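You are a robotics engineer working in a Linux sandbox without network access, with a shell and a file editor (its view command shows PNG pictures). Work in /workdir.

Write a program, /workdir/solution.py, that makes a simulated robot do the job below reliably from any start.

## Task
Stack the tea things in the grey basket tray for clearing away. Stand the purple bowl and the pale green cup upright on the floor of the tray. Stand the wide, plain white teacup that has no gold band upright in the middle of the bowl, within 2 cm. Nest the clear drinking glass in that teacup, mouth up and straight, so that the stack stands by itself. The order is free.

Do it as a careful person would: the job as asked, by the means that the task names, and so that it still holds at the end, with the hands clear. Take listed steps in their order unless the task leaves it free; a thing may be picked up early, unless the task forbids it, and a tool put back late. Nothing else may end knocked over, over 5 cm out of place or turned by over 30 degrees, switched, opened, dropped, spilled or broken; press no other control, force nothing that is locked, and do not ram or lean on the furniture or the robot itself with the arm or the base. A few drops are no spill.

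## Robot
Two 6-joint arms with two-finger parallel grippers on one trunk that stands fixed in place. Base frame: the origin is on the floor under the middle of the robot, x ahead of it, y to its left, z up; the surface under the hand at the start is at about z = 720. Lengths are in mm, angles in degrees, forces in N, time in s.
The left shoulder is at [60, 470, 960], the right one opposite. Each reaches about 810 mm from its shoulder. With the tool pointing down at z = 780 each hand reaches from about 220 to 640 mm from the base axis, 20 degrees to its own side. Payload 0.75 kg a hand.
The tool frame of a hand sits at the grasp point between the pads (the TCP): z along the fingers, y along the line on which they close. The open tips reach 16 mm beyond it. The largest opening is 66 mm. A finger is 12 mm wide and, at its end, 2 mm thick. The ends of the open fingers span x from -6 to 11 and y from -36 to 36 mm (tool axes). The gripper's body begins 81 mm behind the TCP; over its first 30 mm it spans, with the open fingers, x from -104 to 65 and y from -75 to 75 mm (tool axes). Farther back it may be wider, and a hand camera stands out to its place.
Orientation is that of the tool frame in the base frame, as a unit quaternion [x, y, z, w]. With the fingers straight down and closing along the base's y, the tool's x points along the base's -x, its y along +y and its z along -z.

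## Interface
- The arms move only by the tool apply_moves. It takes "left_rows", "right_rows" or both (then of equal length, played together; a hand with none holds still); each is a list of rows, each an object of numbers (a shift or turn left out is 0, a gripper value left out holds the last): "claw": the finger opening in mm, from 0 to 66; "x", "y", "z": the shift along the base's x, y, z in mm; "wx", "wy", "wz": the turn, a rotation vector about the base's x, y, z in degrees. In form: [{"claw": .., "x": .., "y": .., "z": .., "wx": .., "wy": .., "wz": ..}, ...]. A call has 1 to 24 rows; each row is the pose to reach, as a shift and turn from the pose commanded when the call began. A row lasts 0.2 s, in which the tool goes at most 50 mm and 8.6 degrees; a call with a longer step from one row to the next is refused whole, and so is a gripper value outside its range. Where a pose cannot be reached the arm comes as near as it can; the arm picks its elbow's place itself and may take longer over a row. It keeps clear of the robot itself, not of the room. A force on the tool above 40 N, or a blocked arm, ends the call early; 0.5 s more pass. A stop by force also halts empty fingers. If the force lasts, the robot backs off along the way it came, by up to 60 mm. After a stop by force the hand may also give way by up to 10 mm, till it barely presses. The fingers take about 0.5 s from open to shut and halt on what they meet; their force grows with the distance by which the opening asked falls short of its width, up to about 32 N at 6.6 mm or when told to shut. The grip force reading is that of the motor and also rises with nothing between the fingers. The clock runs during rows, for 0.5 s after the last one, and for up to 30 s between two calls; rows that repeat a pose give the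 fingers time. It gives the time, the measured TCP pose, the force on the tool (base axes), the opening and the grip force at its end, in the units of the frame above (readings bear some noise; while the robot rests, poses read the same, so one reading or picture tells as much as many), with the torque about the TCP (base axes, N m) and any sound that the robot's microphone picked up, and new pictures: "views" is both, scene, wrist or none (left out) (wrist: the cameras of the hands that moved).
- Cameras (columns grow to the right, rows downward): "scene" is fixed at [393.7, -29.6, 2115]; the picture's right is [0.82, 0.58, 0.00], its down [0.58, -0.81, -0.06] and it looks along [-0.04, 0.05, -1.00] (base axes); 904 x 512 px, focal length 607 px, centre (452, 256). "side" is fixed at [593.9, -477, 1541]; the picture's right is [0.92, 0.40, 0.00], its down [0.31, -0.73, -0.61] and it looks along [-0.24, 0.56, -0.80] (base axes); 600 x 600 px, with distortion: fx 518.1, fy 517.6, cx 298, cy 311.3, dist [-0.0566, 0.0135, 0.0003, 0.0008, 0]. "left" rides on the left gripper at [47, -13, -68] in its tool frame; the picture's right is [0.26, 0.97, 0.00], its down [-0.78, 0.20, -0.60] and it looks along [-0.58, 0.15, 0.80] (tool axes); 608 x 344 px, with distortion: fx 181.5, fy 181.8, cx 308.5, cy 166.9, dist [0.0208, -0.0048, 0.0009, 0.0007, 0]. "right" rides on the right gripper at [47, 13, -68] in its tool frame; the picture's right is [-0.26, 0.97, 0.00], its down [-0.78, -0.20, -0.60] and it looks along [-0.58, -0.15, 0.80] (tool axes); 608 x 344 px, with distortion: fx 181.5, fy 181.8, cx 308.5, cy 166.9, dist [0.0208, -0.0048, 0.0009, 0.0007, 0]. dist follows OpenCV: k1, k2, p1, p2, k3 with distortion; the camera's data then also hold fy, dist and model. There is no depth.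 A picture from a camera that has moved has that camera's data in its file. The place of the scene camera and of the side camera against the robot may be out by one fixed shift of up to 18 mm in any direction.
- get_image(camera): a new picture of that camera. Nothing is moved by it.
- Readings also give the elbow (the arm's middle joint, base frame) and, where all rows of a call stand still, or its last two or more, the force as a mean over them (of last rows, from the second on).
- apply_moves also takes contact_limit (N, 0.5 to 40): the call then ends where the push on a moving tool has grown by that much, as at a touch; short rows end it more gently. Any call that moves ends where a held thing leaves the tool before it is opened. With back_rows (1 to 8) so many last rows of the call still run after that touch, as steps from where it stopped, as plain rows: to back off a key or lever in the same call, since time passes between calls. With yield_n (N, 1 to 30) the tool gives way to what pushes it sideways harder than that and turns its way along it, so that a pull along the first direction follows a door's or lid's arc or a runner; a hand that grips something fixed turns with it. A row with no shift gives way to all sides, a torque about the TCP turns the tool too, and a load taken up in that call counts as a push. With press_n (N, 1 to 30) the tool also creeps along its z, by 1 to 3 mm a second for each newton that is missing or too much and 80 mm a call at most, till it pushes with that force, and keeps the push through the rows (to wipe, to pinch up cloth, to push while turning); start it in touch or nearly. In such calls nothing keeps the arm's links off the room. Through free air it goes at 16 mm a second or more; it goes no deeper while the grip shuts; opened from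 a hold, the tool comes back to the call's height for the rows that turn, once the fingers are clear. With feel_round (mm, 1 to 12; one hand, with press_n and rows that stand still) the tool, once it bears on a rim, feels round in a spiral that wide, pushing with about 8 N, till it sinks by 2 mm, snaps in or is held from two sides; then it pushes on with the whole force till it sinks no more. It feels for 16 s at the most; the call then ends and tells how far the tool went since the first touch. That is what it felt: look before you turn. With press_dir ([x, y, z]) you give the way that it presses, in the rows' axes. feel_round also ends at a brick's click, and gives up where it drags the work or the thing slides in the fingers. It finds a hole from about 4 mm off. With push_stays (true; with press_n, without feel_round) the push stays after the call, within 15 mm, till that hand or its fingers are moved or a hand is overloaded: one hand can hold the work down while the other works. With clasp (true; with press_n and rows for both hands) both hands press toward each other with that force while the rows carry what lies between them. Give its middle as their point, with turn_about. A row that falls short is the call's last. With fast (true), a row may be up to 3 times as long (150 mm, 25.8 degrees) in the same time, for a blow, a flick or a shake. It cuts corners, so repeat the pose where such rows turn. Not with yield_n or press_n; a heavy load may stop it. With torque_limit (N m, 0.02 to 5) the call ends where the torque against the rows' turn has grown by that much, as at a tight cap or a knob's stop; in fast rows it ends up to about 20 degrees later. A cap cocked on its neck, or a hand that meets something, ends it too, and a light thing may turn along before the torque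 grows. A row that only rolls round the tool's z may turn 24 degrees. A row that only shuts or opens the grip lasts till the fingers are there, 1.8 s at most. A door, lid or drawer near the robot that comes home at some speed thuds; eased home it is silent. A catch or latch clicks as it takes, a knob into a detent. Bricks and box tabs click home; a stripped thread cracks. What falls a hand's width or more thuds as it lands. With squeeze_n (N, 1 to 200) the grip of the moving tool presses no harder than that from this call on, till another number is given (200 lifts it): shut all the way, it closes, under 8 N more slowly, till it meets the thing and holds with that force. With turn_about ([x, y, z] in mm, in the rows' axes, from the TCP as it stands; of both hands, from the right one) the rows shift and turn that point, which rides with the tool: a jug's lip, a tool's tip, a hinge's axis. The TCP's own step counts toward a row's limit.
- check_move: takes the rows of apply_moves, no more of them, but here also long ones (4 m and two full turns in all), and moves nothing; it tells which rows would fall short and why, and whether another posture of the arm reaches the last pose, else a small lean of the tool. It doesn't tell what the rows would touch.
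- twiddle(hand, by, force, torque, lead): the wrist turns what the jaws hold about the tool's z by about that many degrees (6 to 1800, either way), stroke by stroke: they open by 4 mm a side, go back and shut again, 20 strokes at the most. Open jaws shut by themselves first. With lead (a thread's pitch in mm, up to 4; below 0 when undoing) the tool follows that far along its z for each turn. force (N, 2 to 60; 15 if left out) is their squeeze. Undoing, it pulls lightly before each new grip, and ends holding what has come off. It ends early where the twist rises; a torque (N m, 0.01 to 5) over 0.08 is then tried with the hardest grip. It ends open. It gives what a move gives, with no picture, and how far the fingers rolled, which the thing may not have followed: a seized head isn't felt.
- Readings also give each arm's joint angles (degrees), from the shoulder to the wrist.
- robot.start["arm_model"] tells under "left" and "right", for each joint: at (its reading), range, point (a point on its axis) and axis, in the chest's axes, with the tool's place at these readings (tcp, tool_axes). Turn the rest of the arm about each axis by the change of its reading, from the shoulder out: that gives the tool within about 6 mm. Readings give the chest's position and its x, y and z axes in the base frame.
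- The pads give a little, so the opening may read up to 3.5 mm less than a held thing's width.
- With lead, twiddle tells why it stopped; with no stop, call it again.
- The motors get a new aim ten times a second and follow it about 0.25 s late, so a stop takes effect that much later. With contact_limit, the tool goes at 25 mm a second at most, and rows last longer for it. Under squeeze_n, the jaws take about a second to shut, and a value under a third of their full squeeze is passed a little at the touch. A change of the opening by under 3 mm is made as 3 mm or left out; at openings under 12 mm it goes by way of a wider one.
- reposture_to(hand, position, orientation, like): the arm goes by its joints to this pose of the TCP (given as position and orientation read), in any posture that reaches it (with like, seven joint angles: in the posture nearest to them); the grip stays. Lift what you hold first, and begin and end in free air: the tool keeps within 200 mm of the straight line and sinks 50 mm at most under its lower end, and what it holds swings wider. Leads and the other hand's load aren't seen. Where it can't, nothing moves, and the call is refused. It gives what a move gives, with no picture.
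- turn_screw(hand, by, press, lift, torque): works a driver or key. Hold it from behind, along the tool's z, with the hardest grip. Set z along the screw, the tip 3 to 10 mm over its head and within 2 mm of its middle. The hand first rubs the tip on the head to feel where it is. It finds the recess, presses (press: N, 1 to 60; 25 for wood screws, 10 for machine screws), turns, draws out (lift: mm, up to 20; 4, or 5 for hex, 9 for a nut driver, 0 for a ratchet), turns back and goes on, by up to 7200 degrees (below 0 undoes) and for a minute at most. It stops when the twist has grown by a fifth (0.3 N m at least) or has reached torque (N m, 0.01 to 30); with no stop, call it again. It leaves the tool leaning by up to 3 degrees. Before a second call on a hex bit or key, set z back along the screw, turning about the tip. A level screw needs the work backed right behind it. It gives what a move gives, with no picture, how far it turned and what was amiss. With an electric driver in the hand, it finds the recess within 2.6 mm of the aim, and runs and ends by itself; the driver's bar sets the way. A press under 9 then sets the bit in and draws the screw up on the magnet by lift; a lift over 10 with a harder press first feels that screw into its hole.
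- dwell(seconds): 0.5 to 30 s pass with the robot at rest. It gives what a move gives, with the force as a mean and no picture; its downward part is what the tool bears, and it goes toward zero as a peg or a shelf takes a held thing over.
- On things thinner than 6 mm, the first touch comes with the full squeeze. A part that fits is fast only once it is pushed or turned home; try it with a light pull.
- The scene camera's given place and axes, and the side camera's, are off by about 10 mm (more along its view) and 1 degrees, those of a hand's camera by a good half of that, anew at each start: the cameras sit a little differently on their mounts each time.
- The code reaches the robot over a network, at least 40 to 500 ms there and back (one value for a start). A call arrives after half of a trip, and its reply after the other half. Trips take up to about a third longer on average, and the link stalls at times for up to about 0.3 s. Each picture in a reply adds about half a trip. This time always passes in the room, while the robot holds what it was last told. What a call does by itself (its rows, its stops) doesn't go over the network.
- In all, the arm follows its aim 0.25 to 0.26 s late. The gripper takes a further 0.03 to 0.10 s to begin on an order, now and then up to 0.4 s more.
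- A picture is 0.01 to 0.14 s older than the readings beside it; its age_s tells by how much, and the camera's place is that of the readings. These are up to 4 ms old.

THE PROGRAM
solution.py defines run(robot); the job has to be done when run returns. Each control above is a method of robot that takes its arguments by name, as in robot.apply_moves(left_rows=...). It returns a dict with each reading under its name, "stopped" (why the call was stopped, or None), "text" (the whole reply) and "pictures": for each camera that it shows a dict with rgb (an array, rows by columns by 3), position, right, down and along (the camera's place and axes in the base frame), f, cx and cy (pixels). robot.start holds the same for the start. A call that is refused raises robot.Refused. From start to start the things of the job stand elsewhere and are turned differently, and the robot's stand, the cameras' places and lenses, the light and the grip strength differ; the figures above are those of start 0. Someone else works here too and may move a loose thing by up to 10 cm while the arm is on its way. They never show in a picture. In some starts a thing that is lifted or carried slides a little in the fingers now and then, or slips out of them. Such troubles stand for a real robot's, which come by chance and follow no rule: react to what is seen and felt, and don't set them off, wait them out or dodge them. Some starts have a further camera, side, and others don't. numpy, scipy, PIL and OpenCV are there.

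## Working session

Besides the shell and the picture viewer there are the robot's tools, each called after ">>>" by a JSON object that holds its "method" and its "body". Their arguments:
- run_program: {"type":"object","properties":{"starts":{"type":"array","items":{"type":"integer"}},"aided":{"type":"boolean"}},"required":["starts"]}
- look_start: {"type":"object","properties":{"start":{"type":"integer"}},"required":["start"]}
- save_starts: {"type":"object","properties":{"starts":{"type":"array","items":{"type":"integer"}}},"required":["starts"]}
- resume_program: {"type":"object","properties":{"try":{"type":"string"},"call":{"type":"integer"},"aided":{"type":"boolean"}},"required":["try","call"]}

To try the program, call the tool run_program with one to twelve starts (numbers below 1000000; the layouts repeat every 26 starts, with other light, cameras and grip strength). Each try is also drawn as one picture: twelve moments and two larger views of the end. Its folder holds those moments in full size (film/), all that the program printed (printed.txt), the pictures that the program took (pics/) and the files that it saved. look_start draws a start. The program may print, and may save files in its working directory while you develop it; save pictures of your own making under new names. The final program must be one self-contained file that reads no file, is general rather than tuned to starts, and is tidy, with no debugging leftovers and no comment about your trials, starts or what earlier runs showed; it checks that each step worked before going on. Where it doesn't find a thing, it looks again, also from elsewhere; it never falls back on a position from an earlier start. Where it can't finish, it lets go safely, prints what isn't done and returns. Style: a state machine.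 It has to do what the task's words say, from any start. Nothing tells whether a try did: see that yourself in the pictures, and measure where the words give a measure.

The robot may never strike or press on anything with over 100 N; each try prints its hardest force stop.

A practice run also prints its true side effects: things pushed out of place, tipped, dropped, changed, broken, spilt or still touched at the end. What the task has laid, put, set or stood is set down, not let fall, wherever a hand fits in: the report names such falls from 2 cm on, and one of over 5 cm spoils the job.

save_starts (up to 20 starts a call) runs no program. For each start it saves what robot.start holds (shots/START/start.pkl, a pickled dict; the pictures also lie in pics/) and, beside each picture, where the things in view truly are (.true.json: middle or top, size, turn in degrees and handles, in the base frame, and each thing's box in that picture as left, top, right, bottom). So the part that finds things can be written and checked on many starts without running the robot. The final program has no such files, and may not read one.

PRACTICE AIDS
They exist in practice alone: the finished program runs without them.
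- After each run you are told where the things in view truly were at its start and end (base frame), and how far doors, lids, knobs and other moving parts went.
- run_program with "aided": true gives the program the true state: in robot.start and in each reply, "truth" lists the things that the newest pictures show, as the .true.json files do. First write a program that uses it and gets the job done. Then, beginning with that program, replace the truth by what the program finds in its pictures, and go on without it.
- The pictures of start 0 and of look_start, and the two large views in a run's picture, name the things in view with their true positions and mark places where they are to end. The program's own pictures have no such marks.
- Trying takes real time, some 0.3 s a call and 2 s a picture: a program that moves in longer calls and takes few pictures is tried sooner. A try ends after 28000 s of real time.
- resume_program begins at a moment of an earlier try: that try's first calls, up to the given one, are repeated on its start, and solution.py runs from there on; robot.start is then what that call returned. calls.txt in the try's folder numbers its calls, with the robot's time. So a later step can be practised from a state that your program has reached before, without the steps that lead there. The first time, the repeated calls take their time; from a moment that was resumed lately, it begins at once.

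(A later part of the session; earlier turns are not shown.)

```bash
        self.arm, self.joints, self.opening = arm, arm.joints(), arm.opening()
        self.mount = arm.chain.forward(self.joints)[0].inverse() @ self.given

    def place(self, belief):
        self.tool, moves = self.arm.true_pose(self.joints)
        error = belief[self.name + " mount"]
        self.pose = self.tool @ Pose(self.mount.p + error[:3], turn(error[3:]) @ self.mount.R)
        lever = lever_arm(self.pose.p - self.tool.p)
        jacobian = np.zeros((6, len(belief.mean)))
        jacobian[:, belief.slot[self.name + " joints"]] = lever @ moves
        jacobian[:, belief.slot[self.name + " play"]] = lever
        jacobian[:, belief.slot[self.name + " mount"]] = np.kron(np.eye(2), self.tool.R)
        return jacobian

    def finger_points(self, points, side):
        return self.tool.out(on_finger(points, self.opening, side))

    def hide_fingers(self, margin):
        self.hidden[:] = 0
        for side in (-1, 1):
            for part in FINGER:
                pixels = self.project(self.finger_points(hull_points(part), side)).astype(np.int32)
                cv2.fillConvexPoly(self.hidden, cv2.convexHull(pixels), 1)
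        self.hidden = cv2.dilate(self.hidden, np.ones((2 * margin + 1,) * 2, np.uint8))


def lever_arm(offset):
    """What a body's shift and turn at one point come to at a point that lies offset from it."""
    lever = np.eye(6)
    lever[:3, 3:] = np.cross(np.eye(3), offset).T * RAD
    return lever


class Edges:
    """Points on a model's outline as one camera should see them, with their outward normals."""

    SPACING = 4.0

    def __init__(self, view, channel, starts, ends, keep=None):
        self.view, self.channel = view, channel
        counts = np.maximum(1, np.linalg.norm(ends - starts, axis=1).astype(int))
        segment = np.repeat(np.arange(len(counts)), counts)
        share = np.concatenate([(np.arange(n) + 0.5) / n for n in counts])
        along = (ends - starts)[segment]
        points = starts[segment] + along * share[:, None]
        pixels = view.project(points)
        strides = np.minimum(np.linalg.norm(np.diff(pixels, axis=0), axis=1), self.SPACING)
        chosen = np.r_[True, np.diff(np.r_[0, np.cumsum(strides)] // self.SPACING) > 0]
        chosen &= view.shows(pixels)
        if keep is not None and chosen.any():
            chosen[chosen] = keep(points[chosen])
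        self.points, self.pixels = points[chosen], pixels[chosen]
        self.tangents = unit(view.project(self.points + 0.2 * unit(along[chosen])) - self.pixels)
        self.normals = np.c_[-self.tangents[:, 1], self.tangents[:, 0]]
        self.slopes = np.stack([view.project(self.points + 0.1 * step) - self.pixels
                                for step in np.eye(3)], -1) * 10

    def flow(self, centre):
        """Each point's way in the picture for a shift of the model and a turn about a centre."""
        turning = np.cross((self.points - centre)[:, None], self.slopes) * RAD
        return np.concatenate([self.slopes, turning], -1)

    def find(self, reach):
        """For each point the best falling edge along its normal: offset in pixels and strength.

        In the clear channel an edge may fall or rise.
        """
        steps = np.arange(-reach - 1.5, reach + 1.6, 0.5)
        pixels = self.pixels[:, None] + self.normals[:, None] * steps[:, None]
        image = self.view.channels[self.channel]
        values = sum(self.view.sample(image, pixels + self.tangents[:, None] * aside)
                     for aside in (-1.5, 0, 1.5)) / 3
        fall, steps = (values[:, :-4] - values[:, 4:]) / 2, steps[3:-3]
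        if self.channel == "clear":
            fall = np.abs(fall)
        before, here, after = fall[:, :-2], fall[:, 1:-1], fall[:, 2:]
        peaks = np.where((here >= before) & (here > after), here, 0)
        best = np.argmax(np.sqrt(np.maximum(peaks, 0)) * np.exp(-0.6 * (steps / reach) ** 2), 1)
        rows = np.arange(len(best))
        before, here, after = before[rows, best], here[rows, best], after[rows, best]
        finer = 0.25 * (after - before) / np.maximum(2 * here - before - after, 1e-3)
        return steps[best] + np.clip(finer, -0.5, 0.5), peaks[rows, best]


def blocked(eye, points, shape, pose, margin=2.5):
    """Which of the points the wall of another vessel hides from the eye."""
    eye, points = pose.into(eye), pose.into(points)
    low = np.clip(points[:, 2], 0, None)
    heights = between(np.full(len(points), shape.height + margin), low, 6)
    rays = eye + (points - eye) * ((heights - eye[2]) / (points[:, 2] - eye[2]))[..., None]
    gaps = shape.spread(rays) - shape.radius_at(heights)
    return (low < shape.height + margin) & (gaps.min(0) < margin) & (gaps.max(0) > -margin)


def outline(view, channel, shape, pose, others):
    """The silhouette of a vessel, without what other vessels hide and without its handle.

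    A clear vessel shows both edges of its rim all round as well.
    """
    points = pose.out(shape.points)
    depth = np.maximum(view.pose.p[2] - points[:, 2:], 1.0)
    plan = 1000 * (points[:, :2] - view.pose.p[:2]) / depth
    first = cv2.convexHull(plan.astype(np.float32), returnPoints=False)[:, 0]
    second = np.roll(first, -1)
    wanted = np.ones(len(first), bool)
    if shape.flange:
        wanted = first // shape.STEPS == second // shape.STEPS
    rims = []
    if shape.channel == "clear":
        wanted = np.maximum(first, second) >= shape.STEPS
        rims = [pose.out(shape.ring(shape.radius - wall, shape.height)) for wall in (0, 2.8)]
    starts = np.vstack([points[first[wanted]]] + rims)
    ends = np.vstack([points[second[wanted]]] + [np.roll(rim, -1, 0) for rim in rims])

    def keep(candidates):
        seen = np.ones(len(candidates), bool)
        for other in others:
            seen &= ~blocked(view.pose.p, candidates, *other)
        if shape.handle:
            gaps = cdist(view.project(candidates), view.project(pose.out(shape.handle_points))).min(1)
            seen &= gaps > 6 * view.focal[0] / np.linalg.norm(pose.p - view.pose.p)
        return seen

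    return Edges(view, channel, starts, ends, keep)


class Sighting:
    """What one fit made of one model: its points in view, and the share that lie on an edge."""

    def __init__(self, edges):
        offsets, strengths = edges.find(3)
        self.count = len(offsets)
        self.support = np.mean((np.abs(offsets) < 1.3) & (strengths > 3)) if self.count else 0.0

    def good(self, support=0.5):
        return self.count >= 12 and self.support >= support


def fit(belief, models, noise=1.5):
    """Move the belief till the models lie on the picture's edges; gives a Sighting for each.

    models() gives, for the belief as it stands, a dict of (edges, flow), flow being each point's way
    in the picture for each unknown.
    """
    prior, information = belief.mean.copy(), np.linalg.inv(belief.cov)
    search(belief, models, prior, information)
    for reach in (7, 5, 3, 2, 2):
        normal, pull = information.copy(), information @ (prior - belief.mean)
        for edges, flow in models().values():
            offsets, strengths = edges.find(reach)
            rows = np.einsum("nk,nkj->nj", edges.normals, flow)
            weights = np.clip(strengths / 6 - 0.3, 0, 1) / (1 + (offsets / (0.3 * reach)) ** 2) / noise ** 2
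            normal += rows.T @ (rows * weights[:, None])
            pull += rows.T @ (weights * offsets)
        belief.mean += np.linalg.solve(normal, pull)
    cov = np.linalg.inv(normal)
    belief.cov = (cov + cov.T) / 2
    return {name: Sighting(edges) for name, (edges, _) in models().items()}


def search(belief, models, prior, information):
    """Draw guesses from the belief, ever closer round the best one, to land near the right edges."""
    random = np.random.default_rng(0)
    root = np.linalg.cholesky(belief.cov)
    scale = 1.2
    while True:
        parts = [(edges, flow[::3] @ root) for edges, flow in models().values() if len(flow)]
        if not parts:
            return
        doubt = scale * max(np.median(np.linalg.norm(flow, axis=(1, 2))) for _, flow in parts)
        if doubt < 2.5:
            return
        flows = np.vstack([flow.reshape(-1, len(prior)) for _, flow in parts])
        _, sizes, ways = np.linalg.svd(flows, full_matrices=False)
        ways = ways[sizes > 1e-2 * sizes[0]]
        draws = scale * random.standard_normal((1500, len(ways))) @ ways
        draws[0] = 0
        off = belief.mean - prior + draws @ root.T
        score = -0.5 * np.einsum("ki,ki->k", off @ information, off)
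        blur = float(np.clip(doubt / 5, 1.2, 5))
        for edges, flow in parts:
            pixels = edges.pixels[::3] + np.einsum("nij,kj->kni", flow, draws, optimize=True)
            score += edge_evidence(edges.view, edges.channel, pixels, edges.normals[::3], blur).sum(1)
        belief.mean += root @ draws[np.argmax(score)]
        scale *= 0.55


def edge_evidence(view, channel, pixels, normals, blur):
    """From -1 to 1, how much the picture has an edge across each normal within about blur pixels."""
    image = view.channels[channel]
    if channel != "clear":
        smooth, step = cv2.GaussianBlur(image, (0, 0), blur), normals * blur
        return np.clip((view.sample(smooth, pixels - step) - view.sample(smooth, pixels + step)) / 25, -0.3, 1)
    down, right = np.gradient(image)
    doubled = (right + 1j * down) ** 2 / (right ** 2 + down ** 2 + 16)
    wanted = (normals[:, 0] + 1j * normals[:, 1]) ** 2
    return 1.5 * sum(view.sample(cv2.GaussianBlur(part(doubled), (0, 0), 0.7 * blur), pixels) * part(wanted)
                     for part in (np.real, np.imag))
EOF
cat > src/p4_scan.py <<'EOF'


# --------------------------------------------------------- table-wide scan

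PITCH = 2.5
GRID = np.stack(np.meshgrid(np.arange(150, 860, PITCH), np.arange(-620, 620, PITCH), indexing="ij"), -1)


def plan_edges(view, z):
    """A picture laid flat on the level z: its edges as doubled angles, and where it shows anything."""
    pixels = view.project(np.dstack([GRID, np.full(GRID.shape[:2], z)])).astype(np.float32)
    plan = cv2.remap(np.log(view.rgb + 15), pixels, None, cv2.INTER_LINEAR)
    slope = np.gradient(plan, axis=0) + 1j * np.gradient(plan, axis=1)
    field = (slope ** 2).mean(2) / ((np.abs(slope) ** 2).mean(2) + 0.04 ** 2)
    shown = view.shows(pixels)
    return field * shown, shown


def rim_stencil(shape, yaw):
    """The edges that a vessel's rim should make in such a plan."""
    cells = int((np.linalg.norm(shape.core) + shape.radius) / PITCH) + 3
    steps = np.arange(-cells, cells + 1) * PITCH
    own = (steps[:, None] + 1j * steps) * np.exp(-1j * yaw * RAD)
    spoke = (own.real - np.clip(own.real, -shape.core[0], shape.core[0])
             + 1j * (own.imag - np.clip(own.imag, -shape.core[1], shape.core[1])))
    weight = np.exp(-0.5 * ((np.abs(spoke) - shape.radius + 1) / 1.8) ** 2)
    return weight / weight.sum() * np.exp(2j * (np.angle(spoke) + yaw * RAD))


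def correlate(image, stencil):
    return cv2.filter2D(image.astype(np.float32), -1, stencil, borderType=cv2.BORDER_CONSTANT)


def scan(views, shape, count):
    """The likeliest places of a vessel's rim over the whole table, as (score, pose)."""
    plans = [plan_edges(view, TABLE_Z + shape.height) for view in views]
    yaws = np.arange(0, 180, 3) if shape.core.any() else [0]
    scores = []
    for yaw in yaws:
        stencil = rim_stencil(shape, yaw)
        matches = [correlate(field.real, stencil.real) + correlate(field.imag, stencil.imag)
                   for field, _ in plans]
        seen = correlate(sum(shown for _, shown in plans), np.abs(stencil))
        scores.append(sum(0.3 * match + 0.7 * maximum_filter(match, 3) for match in matches) / (seen + 0.3))
    best, turned = np.max(scores, 0), np.argmax(scores, 0)
    peaks = np.argwhere((best == maximum_filter(best, 13)) & (best > 0.1))
    peaks = sorted(map(tuple, peaks), key=lambda cell: -best[cell])[:count]
    return [(best[cell], Pose(np.r_[GRID[cell], TABLE_Z], turn(UP * yaws[turned[cell]]))) for cell in peaks]


def handle_yaw(views, shape, pose):
    """The yaw at which a handle stands out light beside a vessel."""
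    yaws = np.arange(0, 360, 4)
    rails = shape.handle_points[2:-2] + np.array([0, -13, 13])[:, None, None] * [0, 1, 0]
    points = np.array([Pose(pose.p, turn(UP * yaw)).out(rails) for yaw in yaws])
    total, count = 0, 8
    for view in views:
        body = np.zeros_like(view.hidden)
        cv2.fillConvexPoly(body, cv2.convexHull(view.project(pose.out(shape.points)).astype(np.int32)), 1)
        pixels = view.project(points)
        free = view.shows(pixels).all(1) & (view.sample(cv2.dilate(body, None), pixels) == 0).all(1)
        light = view.sample(view.channels["clear"], pixels)
        total += (np.clip((light[:, 0] - light[:, 1:].max(1)) / 25, -0.3, 1) * free).sum(1)
        count += free.sum(1)
    return yaws[np.argmax(total / count)]
EOF
cat > src/p5_arm.py <<'EOF'


# -------------------------------------------------------------------- arms

class Arm:
    """One arm. Its poses are true ones: the readings corrected by what the pictures have shown.

    The shoulder trails its command by its friction, so the command leads it by that much.
    """

    LONGEST_CALL = 21

    def __init__(self, world, name):
        self.world, self.belief, self.name = world, world.belief, name
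        start = world.reply
        chest = Pose(start["chest position"], squared(np.array(start["chest axes"]).T))
        self.chain = Chain(start["arm_model"][name], chest)
        self.shoulder = self.chain.points[1]
        self.lead = 0.0
        self.belief.set(name + " joints", 0, [1.2, 0.8, 1, 3, 2.5, 3])
        self.belief.set(name + " mount", 0, [5, 5, 4, 0.5, 0.5, 0.3])
        self.forget_play()

    def forget_play(self):
        self.belief.set(self.name + " play", 0, [1, 1, 1, 0.2, 0.2, 0.2])

    def joints(self):
        return np.array(self.world.reply[self.name + "_joint angles"])[self.chain.used]

    def opening(self):
        return self.world.reply[self.name + "_grip_width"]

    def true_pose(self, joints):
        tool, moves = self.chain.forward(joints + self.belief[self.name + " joints"])
        play = self.belief[self.name + " play"]
        return Pose(tool.p + play[:3], turn(play[3:]) @ tool.R), moves

    def pose(self):
        return self.true_pose(self.joints())[0]

    def joints_for(self, pose):
        """The readings at which the tool is truly at the pose, or None."""
        if np.linalg.norm(pose.p - 200 * pose.R[:, 2] - self.shoulder) > 610:
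            return None
        play = self.belief[self.name + " play"]
        joints = self.chain.inverse(Pose(pose.p - play[:3], turn(-play[3:]) @ pose.R))
        return None if joints is None else joints - self.belief[self.name + " joints"]

    def strain(self, pose):
        """How awkward a pose is: near full stretch, folded tight or with the hand spun far."""
        joints = self.joints_for(pose)
        low, high = self.chain.range.T
        if joints is None or (joints < low + 8).any() or (joints > high - 8).any():
            return np.inf
        return (max(0, 60 - joints[2], 2 * (joints[2] - 105)) / 10) ** 2 + (joints[5] / 130) ** 4

    def waypoints(self, pose, speed, about):
        """A straight move of a point that rides with the tool, in eased legs of one call each."""
        now, goal = self.joints(), self.joints_for(pose)
        if goal is None:
            raise Trouble("a pose is out of the %s arm's reach" % self.name)
        here, moves = self.chain.forward(now)
        start, end = here @ Pose(about), self.chain.forward(goal)[0] @ Pose(about)
        change = Pose(end.p - start.p, end.R @ start.R.T).numbers()
        spin = (goal - now)[[0, 5]] @ moves[5, [0, 5]]
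        change[5] = spin + wrap(change[5] - spin)
        length = max(np.linalg.norm(change[:3]) / speed, np.linalg.norm(change[3:]) / min(7, speed / 2.5))
        legs = int(1.5 * length / self.LONGEST_CALL) + 1
        share = np.linspace(0, 1, max(2, int(1.5 * length / legs) + 1) + 1)
        share -= 0.5 * np.sin(2 * np.pi * share) / (2 * np.pi)
        steps = [[Pose.of(change * (leg + part) / legs) for part in share] for leg in range(legs)]
        return [[Pose(start.p + step.p, step.R @ start.R) @ Pose(-about) for step in leg] for leg in steps]

    def move(self, pose, speed=32, claw=None, about=np.zeros(3), **options):
        """Go to a pose at about speed mm a row. Gives why the arm was stopped, or None."""
        joints = self.joints()
        for leg in self.waypoints(pose, speed, about):
            track = []
            for waypoint in leg:
                for _ in range(2):
                    tool, moves = self.chain.forward(joints)
                    step = np.linalg.lstsq(moves, tool.error_to(waypoint), rcond=1e-3)[0]
                    joints = joints + np.clip(step, -15, 15)
                track.append((joints[1], moves[:, 1]))
            commands = [self.led(leg[0], track[0][1])]
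            for row, (waypoint, (angle, swing)) in enumerate(zip(leg, track)):
                friction = 0.5 + 0.07 * np.linalg.norm(swing[:3])
                ahead = track[min(row + 4, len(track) - 1)][0] - angle
                if abs(ahead) > 0.2:
                    self.lead += np.clip(np.sign(ahead) * friction - self.lead, *np.array([-1, 1]) * (0.7 if row else 3))
                commands.append(self.led(waypoint, swing))
            stopped = self.play([commands[0].error_to(command) for command in commands[1:] + commands[-1:]],
                                claw, **options)
            if stopped:
                self.lead = 0.0
                return stopped
            self.lead = np.clip(self.lead + joints[1] - self.joints()[1], -friction, friction)
        return None

    def led(self, pose, swing):
        return Pose(pose.p + swing[:3] * self.lead, turn(swing[3:] * self.lead) @ pose.R)

    def play(self, steps, claw=None, **options):
        rows = [dict(zip(("x", "y", "z", "wx", "wy", "wz"), map(float, step))) for step in steps]
        if claw is not None:
            rows = [dict(row, claw=float(claw)) for row in rows]
        self.world.reply = self.world.robot.apply_moves(**{self.name + "_rows": rows}, **options)
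        return self.world.reply["stopped"]

    def go(self, pose, speed=32, within=np.inf, **options):
        """Move through free air, then take up what the soft joints have left undone."""
        for _ in range(3):
            stopped = self.move(pose, speed, **options)
            if stopped:
                raise Trouble("the %s arm was stopped: %s" % (self.name, stopped))
            error = self.pose().error_to(pose)
            if np.linalg.norm(error * [1, 1, 0.4, 1.5, 1.5, 0.5]) < within:
                break

    def grip(self, claw):
        self.play([np.zeros(6)] * 3, claw)

    def rise(self, z):
        here = self.pose()
        if here.p[2] < z - 10:
            self.go(here.at_height(z), 20)

    def park(self):
        rest = Pose([270, 450 * HANDS[self.name], 1040], DOWN)
        if np.linalg.norm(self.pose().p - rest.p) > 60:
            self.rise(890)
            self.go(rest)

    def lookout(self, point, height, spin=0, pitch=0):
        """A pose from which the hand's camera has a point in clear view from that far above."""
        way = bearing(point - self.shoulder)
        axes = turn(UP * (way + spin * HANDS[self.name])) @ turn([0, pitch, 0]) @ DOWN
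        gaze = axes @ [-0.33, 0, 0.94]
        pose = Pose(point + gaze * height / gaze[2] - axes @ [47, 0, -68], axes)
        shifts = [heading(way) * distance for distance in np.arange(-200, 201, 20)]
        return min((pose.shifted(shift) for shift in shifts),
                   key=lambda option: self.strain(option) + (np.linalg.norm(option.p - pose.p) / 30) ** 2)
EOF
cat > src/p6_world.py <<'EOF'


# ------------------------------------------------------------------- world

STANDING = np.array([0.3, 0.3, 0.3, 0.1, 0.1, 0.3])


class World:
    """Where the cameras, the hands and the things are, kept up to date from pictures."""

    def __init__(self, robot):
        self.robot, self.reply, self.belief = robot, robot.start, Belief()
        self.fixed = [name for name in ("scene", "side") if name in robot.start["pictures"]]
        for name in self.fixed:
            self.belief.set(name, 0, [10, 10, 14, 0.8, 0.8, 0.8])
        for name in SHAPES:
            self.belief.set(name, 0, STANDING)
        self.arms = {name: Arm(self, name) for name in HANDS}
        self.known, self.grey, self.mistaken = set(), {}, []

    def pose(self, name):
        return Pose.of(self.belief[name])

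    def put(self, name, pose, sigma=0):
        self.belief.set(name, pose.numbers(), np.maximum(STANDING, sigma))
        self.known.add(name)

    def loosen(self, name, distance):
        self.belief.loosen(name, np.array([1, 1, 0, 0, 0, 0.2]) * distance)

    def others(self, *names):
        return [(SHAPES[other], self.pose(other)) for other in sorted(self.known - set(names))]

    def inside(self, point, name):
        shape = SHAPES[name]
        return name in self.known and shape.spread(self.pose(name).into(point)) < shape.radius

    def view(self, camera):
        picture = self.robot.get_image(camera=camera)["pictures"][camera]
        if camera not in self.arms:
            view = View(camera, picture)
            view.place(self.belief)
            return view
        self.arms[camera].forget_play()
        view = HandView(self.arms[camera], picture)
        view.place(self.belief)
        view.hide_fingers(5)
        return view

    def refine(self, view, names, camera_free=True):
        """Fit the named things, and with them the camera, to one picture."""
        channels = {name: SHAPES[name].channel for name in names}
        for name in names:
            if SHAPES[name].handle and self.inside(self.pose(name).p, "tray"):
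                channels[name] = "clear"

        def models():
            camera, parts = view.place(self.belief), {}
            for name in names:
                shape, pose = SHAPES[name], self.pose(name)
                edges = outline(view, channels[name], shape, pose, self.others(name))
                flow = -edges.flow(view.pose.p) @ camera * camera_free
                flow[..., self.belief.slot[name]] = edges.flow(pose.p) * [1, 1, 1, 1, 1, shape.core.any()]
                parts[name] = edges, flow
            return parts

        return fit(self.belief, models)

    def observe(self, view, names):
        """Refine, leaving out each thing that does not lie on the edges. Gives the things confirmed."""
        names = [name for name in names if name in self.known]
        while names:
            saved = self.belief.save()
            sightings = self.refine(view, names)
            shown = [name for name in names if sightings[name].count]
            worst = min(shown, key=lambda name: sightings[name].support, default=None)
            if worst is None or sightings[worst].support >= 0.5:
                return {name for name in names if sightings[name].good()}
            self.belief.restore(saved)
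            view.place(self.belief)
            names.remove(worst)
        return set()

    def fit_fingers(self, view):
        """Find the hand camera's mount from where it sees its own open fingers."""
        def models():
            camera, parts = view.place(self.belief), {}
            mount = self.belief.slot[view.name + " mount"]
            for side in (-1, 1):
                corners = view.finger_points(FINGER_TIP[::side], side)
                edges = Edges(view, "dark", corners[:-1], corners[1:])
                flow = np.zeros((len(edges.points), 2, len(self.belief.mean)))
                flow[..., mount] = -edges.flow(view.pose.p) @ camera[:, mount]
                parts[side] = edges, flow
            return parts

        saved = self.belief.save()
        view.hidden[:] = 0
        found = all(sighting.good(0.35) for sighting in fit(self.belief, models, noise=3).values())
        if not found:
            self.belief.restore(saved)
        view.place(self.belief)
        view.hide_fingers(5)
        return found

    def fit_held(self, view, name, held):
        """Measure how a thing hangs in the fingers; held is its last known pose in the tool frame."""
        pose = view.tool @ held
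        self.put(name, pose)
        slips = np.kron(np.eye(2), view.tool.R) * [2, 1, 4, 3, 6, 4]
        self.belief.loosen(name, lever_arm(pose.p - view.tool.p) @ slips)
        if not self.refine(view, [name], camera_free=False)[name].good(0.4):
            self.put(name, pose)
            return None
        return view.tool.inverse() @ self.pose(name)

    def note_grey(self, view):
        """Take the tray's floor as this camera's grey."""
        floor = np.vstack([SHAPES["tray"].ring(-inset, 3) for inset in (10, 40, 70)])
        colours = view.colours(self.pose("tray").out(floor))
        if len(colours) > 50:
            self.grey.setdefault(view.name, np.median(colours[len(colours) // 2:], 0))

    def mismatch(self, name, pose, views):
        """How far the colours at a place are from those of the named thing."""
        shape, features = SHAPES[name], []
        mouth, surround = (np.vstack([shape.ring(shape.radius * share, shape.height, 40) for share in shares])
                           for shares in (np.linspace(0.6, 0.97, 6), (1.3, 1.6)))
        for view in views:
            within, without = view.colours(pose.out(mouth)), view.colours(pose.out(surround))
            within = within[within.max(1) < np.log(250)]
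            if view.name in self.grey and len(within) > 80 and len(without) > 20:
                colour = np.median(within[len(within) // 2:], 0)
                red, green, blue = colour - self.grey[view.name]
                features.append([colour.mean() - np.median(without.mean(1)),
                                 green - (red + blue) / 2, blue - green])
        if shape.looks is None or not features:
            return 0.0
        feature = np.median(features, 0)
        return np.abs(feature - np.clip(feature, *np.transpose(shape.looks))) @ [0.8, 8, 2]

    def rest(self, name, pose):
        """A pose found by its rim, stood on whatever is under it; None if another thing is there."""
        shape, z = SHAPES[name], TABLE_Z
        for other, place in self.others(name):
            if shape.core.any() or shape.radius > other.radius + other.core[0] + 5:
                continue
            spread = other.spread(place.into(pose.p))
            if other.seat and spread < other.radius - 0.9 * shape.rings[-1, 0] + 5 * (name == "glass"):
                z = max(z, place.p[2] + other.seat)
            elif spread < other.radius + 0.6 * shape.radius:
                return None
        return pose.at_height(z)

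    def locate(self, name, views):
        """Search the whole table for a thing. Where it is not found, all stays as it was."""
        shape, saved, known, ranked = SHAPES[name], self.belief.save(), set(self.known), []
        for score, pose in scan(views, shape, 10):
            pose = self.rest(name, pose)
            if pose is not None:
                score -= self.mismatch(name, pose, views)
                score -= 0.1 * sum(np.linalg.norm(pose.p - place) < 15 for place in self.mistaken)
                ranked.append((score, pose))
        for score, pose in sorted(ranked, key=lambda entry: -entry[0])[:3]:
            if score < 0.25:
                break
            self.put(name, pose, [3, 3, 0, 0, 0, 1.5])
            if any([self.refine(view, [name], camera_free=False)[name].good(0.55) for view in views]):
                pose = self.pose(name)
                if shape.handle:
                    pose = Pose(pose.p, turn(UP * handle_yaw(views, shape, pose)))
                self.put(name, pose, [4, 4, 0, 0, 0, 1.5])
                return True
            self.belief.restore(saved)
        self.known = known
        return False

    def room(self, points, *skipped):
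        """The least gap between points and the robot's stand or any vessel but the skipped ones."""
        gaps = [shape.gap(pose.into(points)) for shape, pose in self.others(*skipped)]
        return min(gaps + [np.maximum(points[:, 0] - 175, points[:, 2] - 850).min()])
EOF
cat > src/p7_plan.py <<'EOF'


# ---------------------------------------------------------------- planning

BASES = {"bowl": "tray", "cup": "tray", "teacup": "bowl", "glass": "teacup"}
CLAW_TO_TAKE = {"bowl": 40, "cup": 28, "teacup": 30, "glass": 30}
CLAW_TO_LEAVE = {"bowl": 32, "cup": 24, "teacup": 20, "glass": 30}


def tightness(gap, wanted=12):
    return np.inf if gap < 0.5 else 14 * max(0, 1 - gap / wanted) ** 2


def hand_cost(world, arm, name, tool, claw):
    """What speaks against a pose of the hand at a thing, and against the way down to it."""
    strain = arm.strain(tool)
    if strain == np.inf:
        return strain
    hand = tool.out(hand_points(claw))
    return strain + tightness(min(world.room(hand - tool.R[:, 2] * back, name) for back in (0, 20)))


def spot_in_tray(world, name):
    """The place on the tray's floor, in the tray's frame, with the most room within easy reach."""
    shape, tray, options = SHAPES[name], world.pose("tray"), []
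    shoulders = [arm.shoulder for arm in world.arms.values()]
    for x in np.arange(-70, 71, 7):
        for y in np.arange(-112, 113, 7):
            spot = np.array([x, y, SHAPES["tray"].seat])
            place = tray.out(spot)
            gaps = [(118 - abs(x) - shape.radius_at(30)), (158 - abs(y) - shape.radius_at(30))]
            gaps += [np.linalg.norm((place - pose.p)[:2]) - other.radius - shape.radius
                     for other, pose in world.others(name, "tray") if world.inside(pose.p, "tray")]
            reaches = [np.linalg.norm((place - shoulder)[:2]) for shoulder in shoulders]
            if name == "bowl":
                cost = max(0, max(reaches) - 540) / 12 + max(0, 56 - abs(y)) + abs(x) / 40
            else:
                cost = max(0, min(np.linalg.norm(world.pose(name).p - shoulder) * 1e3 + reach
                                  for shoulder, reach in zip(shoulders, reaches)) % 1e3 - 520) / 20
            options.append((cost + sum(tightness(gap, 25 if name == "bowl" else 45) for gap in gaps), spot))
    return min(options, key=lambda option: option[0])[1]


def goal_pose(world, name, spot, yaw):
    """Where a thing is to stand; the teacup goes a little off the middle, to give its handle room."""
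    base = BASES[name]
    place = world.pose(base).out(spot if base == "tray" else UP * SHAPES[base].seat)
    return Pose(place - heading(yaw) * 6.5 * (name == "teacup"), turn(UP * yaw))


def plan_placing(world, arm, name, spot, grip):
    """The cost and the yaw of the best way to set down a thing that is held by this grip."""
    shape, options = SHAPES[name], []
    spin = arm.joints_for(world.pose(name) @ grip)
    for yaw in range(0, 360, 15):
        goal = goal_pose(world, name, spot, yaw)
        cost = hand_cost(world, arm, name, goal @ grip, CLAW_TO_LEAVE[name])
        if cost < np.inf:
            if name == "cup":
                cost += tightness(world.room(goal.out(shape.handle_points), name) - 5)
            if spin is not None:
                cost += abs(arm.joints_for(goal @ grip)[5] - spin[5]) / 100
        options.append((cost, yaw))
    return min(options)


def plan_taking(world, name, spot):
    """The arm and the grip with which a thing is best taken up and set down."""
    shape, pose, options = SHAPES[name], world.pose(name), []
    for arm in world.arms.values():
        for azimuth in range(0, 360, 20):
            for flip in (-1, 1):
                grip = shape.grip(azimuth, flip)
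                cost = hand_cost(world, arm, name, pose @ grip, CLAW_TO_TAKE[name])
                cost += tightness(shape.gap(grip.out(hand_points(CLAW_TO_TAKE[name])), wall=False), 20)
                cost += np.linalg.norm(pose.p - arm.shoulder) / 100
                options.append((cost, arm, grip))
    best = (np.inf, None, None)
    for cost, arm, grip in sorted(options, key=lambda option: option[0])[:16]:
        if cost < best[0]:
            total = cost + plan_placing(world, arm, name, spot, grip)[0]
            best = min(best, (total, arm, grip), key=lambda option: option[0])
    if best[1] is None:
        raise Trouble("no grip on the %s will do" % shape.label)
    return best[1:]


def carry_height(world, name, start, end):
    """How high a thing's foot has to be to pass over all that is near the straight way."""
    way = between(start, end, 30)
    tops = [pose.p[2] + shape.height for shape, pose in world.others(name)
            if shape.spread(pose.into(way)).min() < shape.radius + SHAPES[name].radius + 55]
    return max(tops + [TABLE_Z + 50]) + 22


def in_place(world, name):
    """Whether a thing stands upright where the task wants it."""
    base = BASES[name]
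    if not {name, base} <= world.known:
        return False
    pose, frame = world.pose(name), world.pose(base)
    foot = frame.into(pose.p)
    if pose.tilt() > 6 or abs(foot[2] - SHAPES[base].seat) > 6:
        return False
    if base != "tray":
        return np.linalg.norm(foot[:2]) < {"teacup": 15, "glass": 9}[name]
    in_bowl = name == "cup" and world.inside(pose.p, "bowl")
    return world.inside(pose.p, "tray") and not in_bowl
EOF
cat > src/p8_job.py <<'EOF'


# ------------------------------------------------------- the state machine

class Job:
    """Each state is a method that does one step, checks it and gives the next state."""

    ATTEMPTS = 6

    def __init__(self, robot):
        self.robot, self.world = robot, World(robot)
        self.attempts = dict.fromkeys(BASES, 0)
        self.troubles, self.views = 0, []
        self.name = self.arm = self.grip = self.spot = self.yaw = self.held = self.origin = None

    def run(self):
        state = self.survey
        while state is not None:
            try:
                state = state()
            except (Trouble, self.robot.Refused) as trouble:
                print("%s: %s" % (state.__name__, trouble))
                self.troubles += 1
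                state = self.recover if self.troubles < 25 else None
        for name in BASES:
            if not in_place(self.world, name):
                print("Not done: the %s is not in its place." % SHAPES[name].label)

    # Looking

    def look(self):
        """A picture from the working hand; gives the standing things that it confirms."""
        world = self.world
        view = world.view(self.arm.name)
        standing = [name for name in SHAPES if self.held is None or name != self.name]
        near = [name for name in standing if np.linalg.norm((world.pose(name).p - view.tool.p)[:2]) < 330]
        if self.held is not None:
            world.put(self.name, view.tool @ self.held)
        seen = world.observe(view, near)
        if self.held is not None:
            self.held = world.fit_held(view, self.name, self.held) or self.held
        self.views = [view]
        return seen

    def look_at(self, name):
        self.world.loosen(name, 3)
        if name not in self.look():
            self.world.mistaken.append(self.world.pose(name).p)
            self.world.known.discard(name)
            raise Trouble("the %s is not where it was" % SHAPES[name].label)

    def hunt(self, name):
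        """Look for a thing from the hands, all over the table."""
        world = self.world
        for x, y in ((400, 260), (400, 0), (560, 200), (330, 420)):
            for arm in world.arms.values():
                arm.go(arm.lookout(np.array([x, y * HANDS[arm.name], TABLE_Z]), 360, 0, 15), claw=20)
                view = world.view(arm.name)
                world.observe(view, SHAPES)
                arm.park()
                if world.locate(name, [view]):
                    return True
        return False

    def check_grip(self):
        if not 1.0 < self.arm.opening() < 9.0:
            self.held = None
            self.world.known.discard(self.name)
            raise Trouble("the %s is not in the fingers" % SHAPES[self.name].label)

    def bring(self, pose, speed, within=np.inf):
        """Move the held thing to a pose."""
        self.arm.go(pose @ self.held.inverse(), speed, within, about=self.held.p)
        self.check_grip()

    def goal(self):
        return goal_pose(self.world, self.name, self.spot, self.yaw)

    # States

    def survey(self):
        world = self.world
        for arm in world.arms.values():
            arm.park()
        if not any(world.locate("tray", [world.view(camera)]) for camera in world.fixed) and not self.hunt("tray"):
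            return None
        world.loosen("tray", 20)
        return self.calibrate

    def calibrate(self):
        world = self.world
        for arm in world.arms.values():
            good = 0
            for place in ((340, 0, 0), (230, -35, 10), (260, 110, 25), (280, 55, 10), (300, -60, 20), (250, 0, -10)):
                arm.go(arm.lookout(world.pose("tray").p, *place), claw=52)
                view = world.view(arm.name)
                world.fit_fingers(view)
                if world.observe(view, ["tray"]):
                    world.note_grey(view)
                    self.views.append(view)
                    good += 1
                if good == 4:
                    break
            arm.park()
            if good < 3:
                raise Trouble("the %s hand's camera does not make out the tray" % arm.name)
        return self.choose

    def choose(self):
        world, seen = self.world, set()
        for arm in world.arms.values():
            arm.park()
        for view in self.views:
            view.place(world.belief)
        for camera in world.fixed:
            view = world.view(camera)
            confirmed = world.observe(view, SHAPES)
            if "tray" in confirmed:
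                world.note_grey(view)
            if confirmed:
                self.views.append(view)
            seen |= confirmed
        for name in SHAPES:
            if name not in seen and not (name in BASES and in_place(world, name)):
                world.locate(name, self.views)
        for name, base in BASES.items():
            ready = base == "tray" or in_place(world, base)
            if ready and not in_place(world, name) and self.attempts[name] < self.ATTEMPTS:
                self.name = name
                self.attempts[name] += 1
                for wanted in (base, name):
                    if wanted not in world.known and not self.hunt(wanted):
                        self.attempts[name] += 2
                        raise Trouble("the %s is nowhere to be seen" % SHAPES[wanted].label)
                return self.approach
        return None

    def approach(self):
        world, name = self.world, self.name
        self.spot = spot_in_tray(world, name) if BASES[name] == "tray" else None
        self.arm, self.grip = plan_taking(world, name, self.spot)
        self.arm.go((world.pose(name) @ self.grip).at_height(930), claw=CLAW_TO_TAKE[name])
        self.look_at(name)
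        for back in (70, 38):
            self.arm.go(world.pose(name) @ self.grip @ Pose(-UP * back), 20, within=3)
            self.look_at(name)
        return self.take

    def take(self):
        world, name, arm = self.world, self.name, self.arm
        arm.go(world.pose(name) @ self.grip, 8)
        self.look_at(name)
        if np.linalg.norm(arm.pose().error_to(world.pose(name) @ self.grip)[:3] * [1, 1, 0.6]) > 2:
            arm.go(world.pose(name) @ self.grip, 8, within=2)
        self.origin = world.pose(name)
        arm.grip(0)
        self.held = self.grip.inverse()
        self.check_grip()
        return self.lift

    def lift(self):
        self.arm.go(self.arm.pose().shifted(UP * 25), 7)
        self.check_grip()
        self.look()
        return self.carry

    def carry(self):
        world, name = self.world, self.name
        cost, self.yaw = plan_placing(world, self.arm, name, self.spot, self.held.inverse())
        if cost == np.inf:
            raise Trouble("there is no way to set the %s down" % SHAPES[name].label)
        here = self.arm.pose() @ self.held
        height = carry_height(world, name, here.p, self.goal().p)
        self.bring(Pose(here.p, turn(UP * here.numbers()[5])).at_height(height), 14)
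        self.bring(self.goal().at_height(height), 18)
        self.look_at(BASES[name])
        return self.lower

    def lower(self):
        base = BASES[self.name]
        for height in (SHAPES[base].height + 8, 35, 12):
            self.bring(self.goal().shifted(UP * height), 10, within=2)
            self.look()
        return self.set_down

    def set_down(self):
        arm = self.arm
        for depth in (5, 10, 15):
            goal = self.goal()
            stopped = arm.move(goal.shifted(-UP * depth) @ self.held.inverse(), 3, contact_limit=8)
            self.check_grip()
            height = (arm.pose() @ self.held).p[2] - goal.p[2]
            if height > 6:
                raise Trouble("the %s rests on something" % SHAPES[self.name].label)
            if stopped or height > 3 - depth:
                break
        return self.release

    def release(self):
        world, name, arm = self.world, self.name, self.arm
        pose = arm.pose() @ self.held
        arm.grip(CLAW_TO_LEAVE[name])
        self.held = None
        base = BASES[name]
        pose = Pose(pose.p, turn(UP * pose.numbers()[5])).at_height(self.goal().p[2])
        world.put(name, pose, [2, 2, 1.5, 3, 3, 0] if base != "tray" else [3, 3, 1, 0.5, 0.5, 0])
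        arm.go(arm.pose() @ Pose(-UP * 45), 8)
        return self.check

    def check(self):
        name, arm = self.name, self.arm
        self.look_at(name)
        arm.go(arm.pose().shifted(UP * 50), 20)
        self.look()
        if not in_place(self.world, name):
            raise Trouble("the %s does not stand as it should" % SHAPES[name].label)
        return self.choose

    def recover(self):
        arm = self.arm
        if arm is None:
            return self.survey
        if self.held is not None:
            return None
        arm.grip(CLAW_TO_LEAVE[self.name])
        arm.go(arm.pose() @ Pose(-UP * 40), 10)
        arm.rise(960)
        self.look()
        return self.choose


def run(robot):
    Job(robot).run()
EOF
cat > devtools.py <<'EOF'


# ---- dev
import pickle, time
np.set_printoptions(precision=1, suppress=True, linewidth=200)
class Rec:
    def __init__(s, robot):
        s.r=robot; s.start=robot.start; s.Refused=robot.Refused; s.log=[('start',{},robot.start)]; s.truth={}; s.note(robot.start)
    def note(s,r):
        for o in r.get('truth') or []:
            k={'purple plastic bowl':'bowl','teacup':'teacup','gold-banded cup':'cup','drinking glass':'glass','grey basket tray':'tray'}.get(o['name'])
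            if k and 'centre' in o and not (k=='cup' and o['centre'][0]>680): s.truth[k]=o
    def __getattr__(s,name):
        f=getattr(s.r,name)
        def call(**kw):
            try: r=f(**kw)
            except s.Refused as e: s.log.append((name,kw,e)); raise
            s.log.append((name,kw,r)); s.note(r); return r
        return call
    def save(s): pickle.dump(s.log,open('log.pkl','wb'))
def run(robot):
    robot=Rec(robot)
    try: Job(robot).run()
    finally: robot.save()
EOF
python3 mk.py devtools.py && python3 -c "import solution"
```

```text
(no output)
```

>>> {"method": "run_program", "body": {"starts": [0], "aided": true}}

```text
start 0: the program ran to its end; ended at 112 s after 53 calls; force stops 0; side effects: purple tub is still touched; picture: runs/010_start0/film.png
truly, at the start (base frame, mm): purple plastic bowl middle [323.0, 320.0, 760.0], turned -24.0 degrees; grey basket tray top [441.0, -38.0, 723.0], turned -91.0 degrees; gold-banded cup middle [435.0, -304.0, 755.0], turned -90.0 degrees; teacup middle [520.0, 178.0, 751.0], turned -90.0 degrees; purple tub top [323.0, 320.0, 724.0], turned -24.0 degrees; drinking glass middle [320.0, -290.0, 774.0], turned -90.0 degrees; teacup top [520.0, 190.0, 727.0], turned -90.0 degrees; grey basket tray middle [441.0, -38.0, 754.0], turned -91.0 degrees
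truly, at the end (base frame, mm): purple plastic bowl middle [377.0, -16.0, 771.0], turned 50.0 degrees; grey basket tray top [441.0, -38.0, 723.0], turned -91.0 degrees; gold-banded cup middle [435.0, -304.0, 755.0], turned -90.0 degrees; teacup middle [520.0, 178.0, 751.0], turned -90.0 degrees; purple tub top [377.0, -16.0, 735.0], turned 50.0 degrees; drinking glass middle [320.0, -290.0, 774.0], turned -90.0 degrees; teacup top [520.0, 190.0, 727.0], turned -90.0 degrees; grey basket tray middle [441.0, -38.0, 754.0], turned -91.0 degrees; small paper scrap middle [654.0, -73.0, 721.0], its own corners [[649.0, -62.0, 721.0], [649.0, -84.0, 721.0], [659.0, -84.0, 721.0], [659.0, -62.0, 720.0]], 100% lying open; paper napkin middle [627.0, 353.0, 725.0], its own corners [[582.0, 407.0, 724.0], [599.0, 290.0, 725.0], [672.0, 300.0, 725.0], [656.0, 417.0, 725.0]], 100% lying open; paper napkin middle [636.0, 349.0, 724.0], its own corners [[600.0, 408.0, 724.0], [599.0, 290.0, 724.0], [673.0, 290.0, 724.0], [673.0, 408.0, 724.0]], 100% lying open; paper napkin middle [630.0, 357.0, 724.0], its own corners [[587.0, 411.0, 724.0], [599.0, 294.0, 724.0], [673.0, 302.0, 724.0], [661.0, 419.0, 724.0]], 100% lying open; pink tea box lid middle [520.0, -455.0, 765.0], turned 25.0 degrees; left zip lip middle [231.0, -645.0, 723.0], turned -86.0 degrees; pink tea box middle [520.0, -455.0, 743.0], turned 25.0 degrees; clear zip bag middle [298.0, -700.0, 727.0]
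truly, parts that move: bag clip catch turns from 0 (shut) to 35 (open) degrees: -0 at the start, -0 to -0 on the way, -0 at the end; bag clip arm turns from 0 (shut) to 70 (open) degrees: 0 at the start, 0 to 0 on the way, 0 at the end
set_down: the purple bowl rests on something
Not done: the purple bowl is not in its place.
Not done: the pale green cup is not in its place.
Not done: the white teacup is not in its place.
Not done: the drinking glass is not in its place.
```

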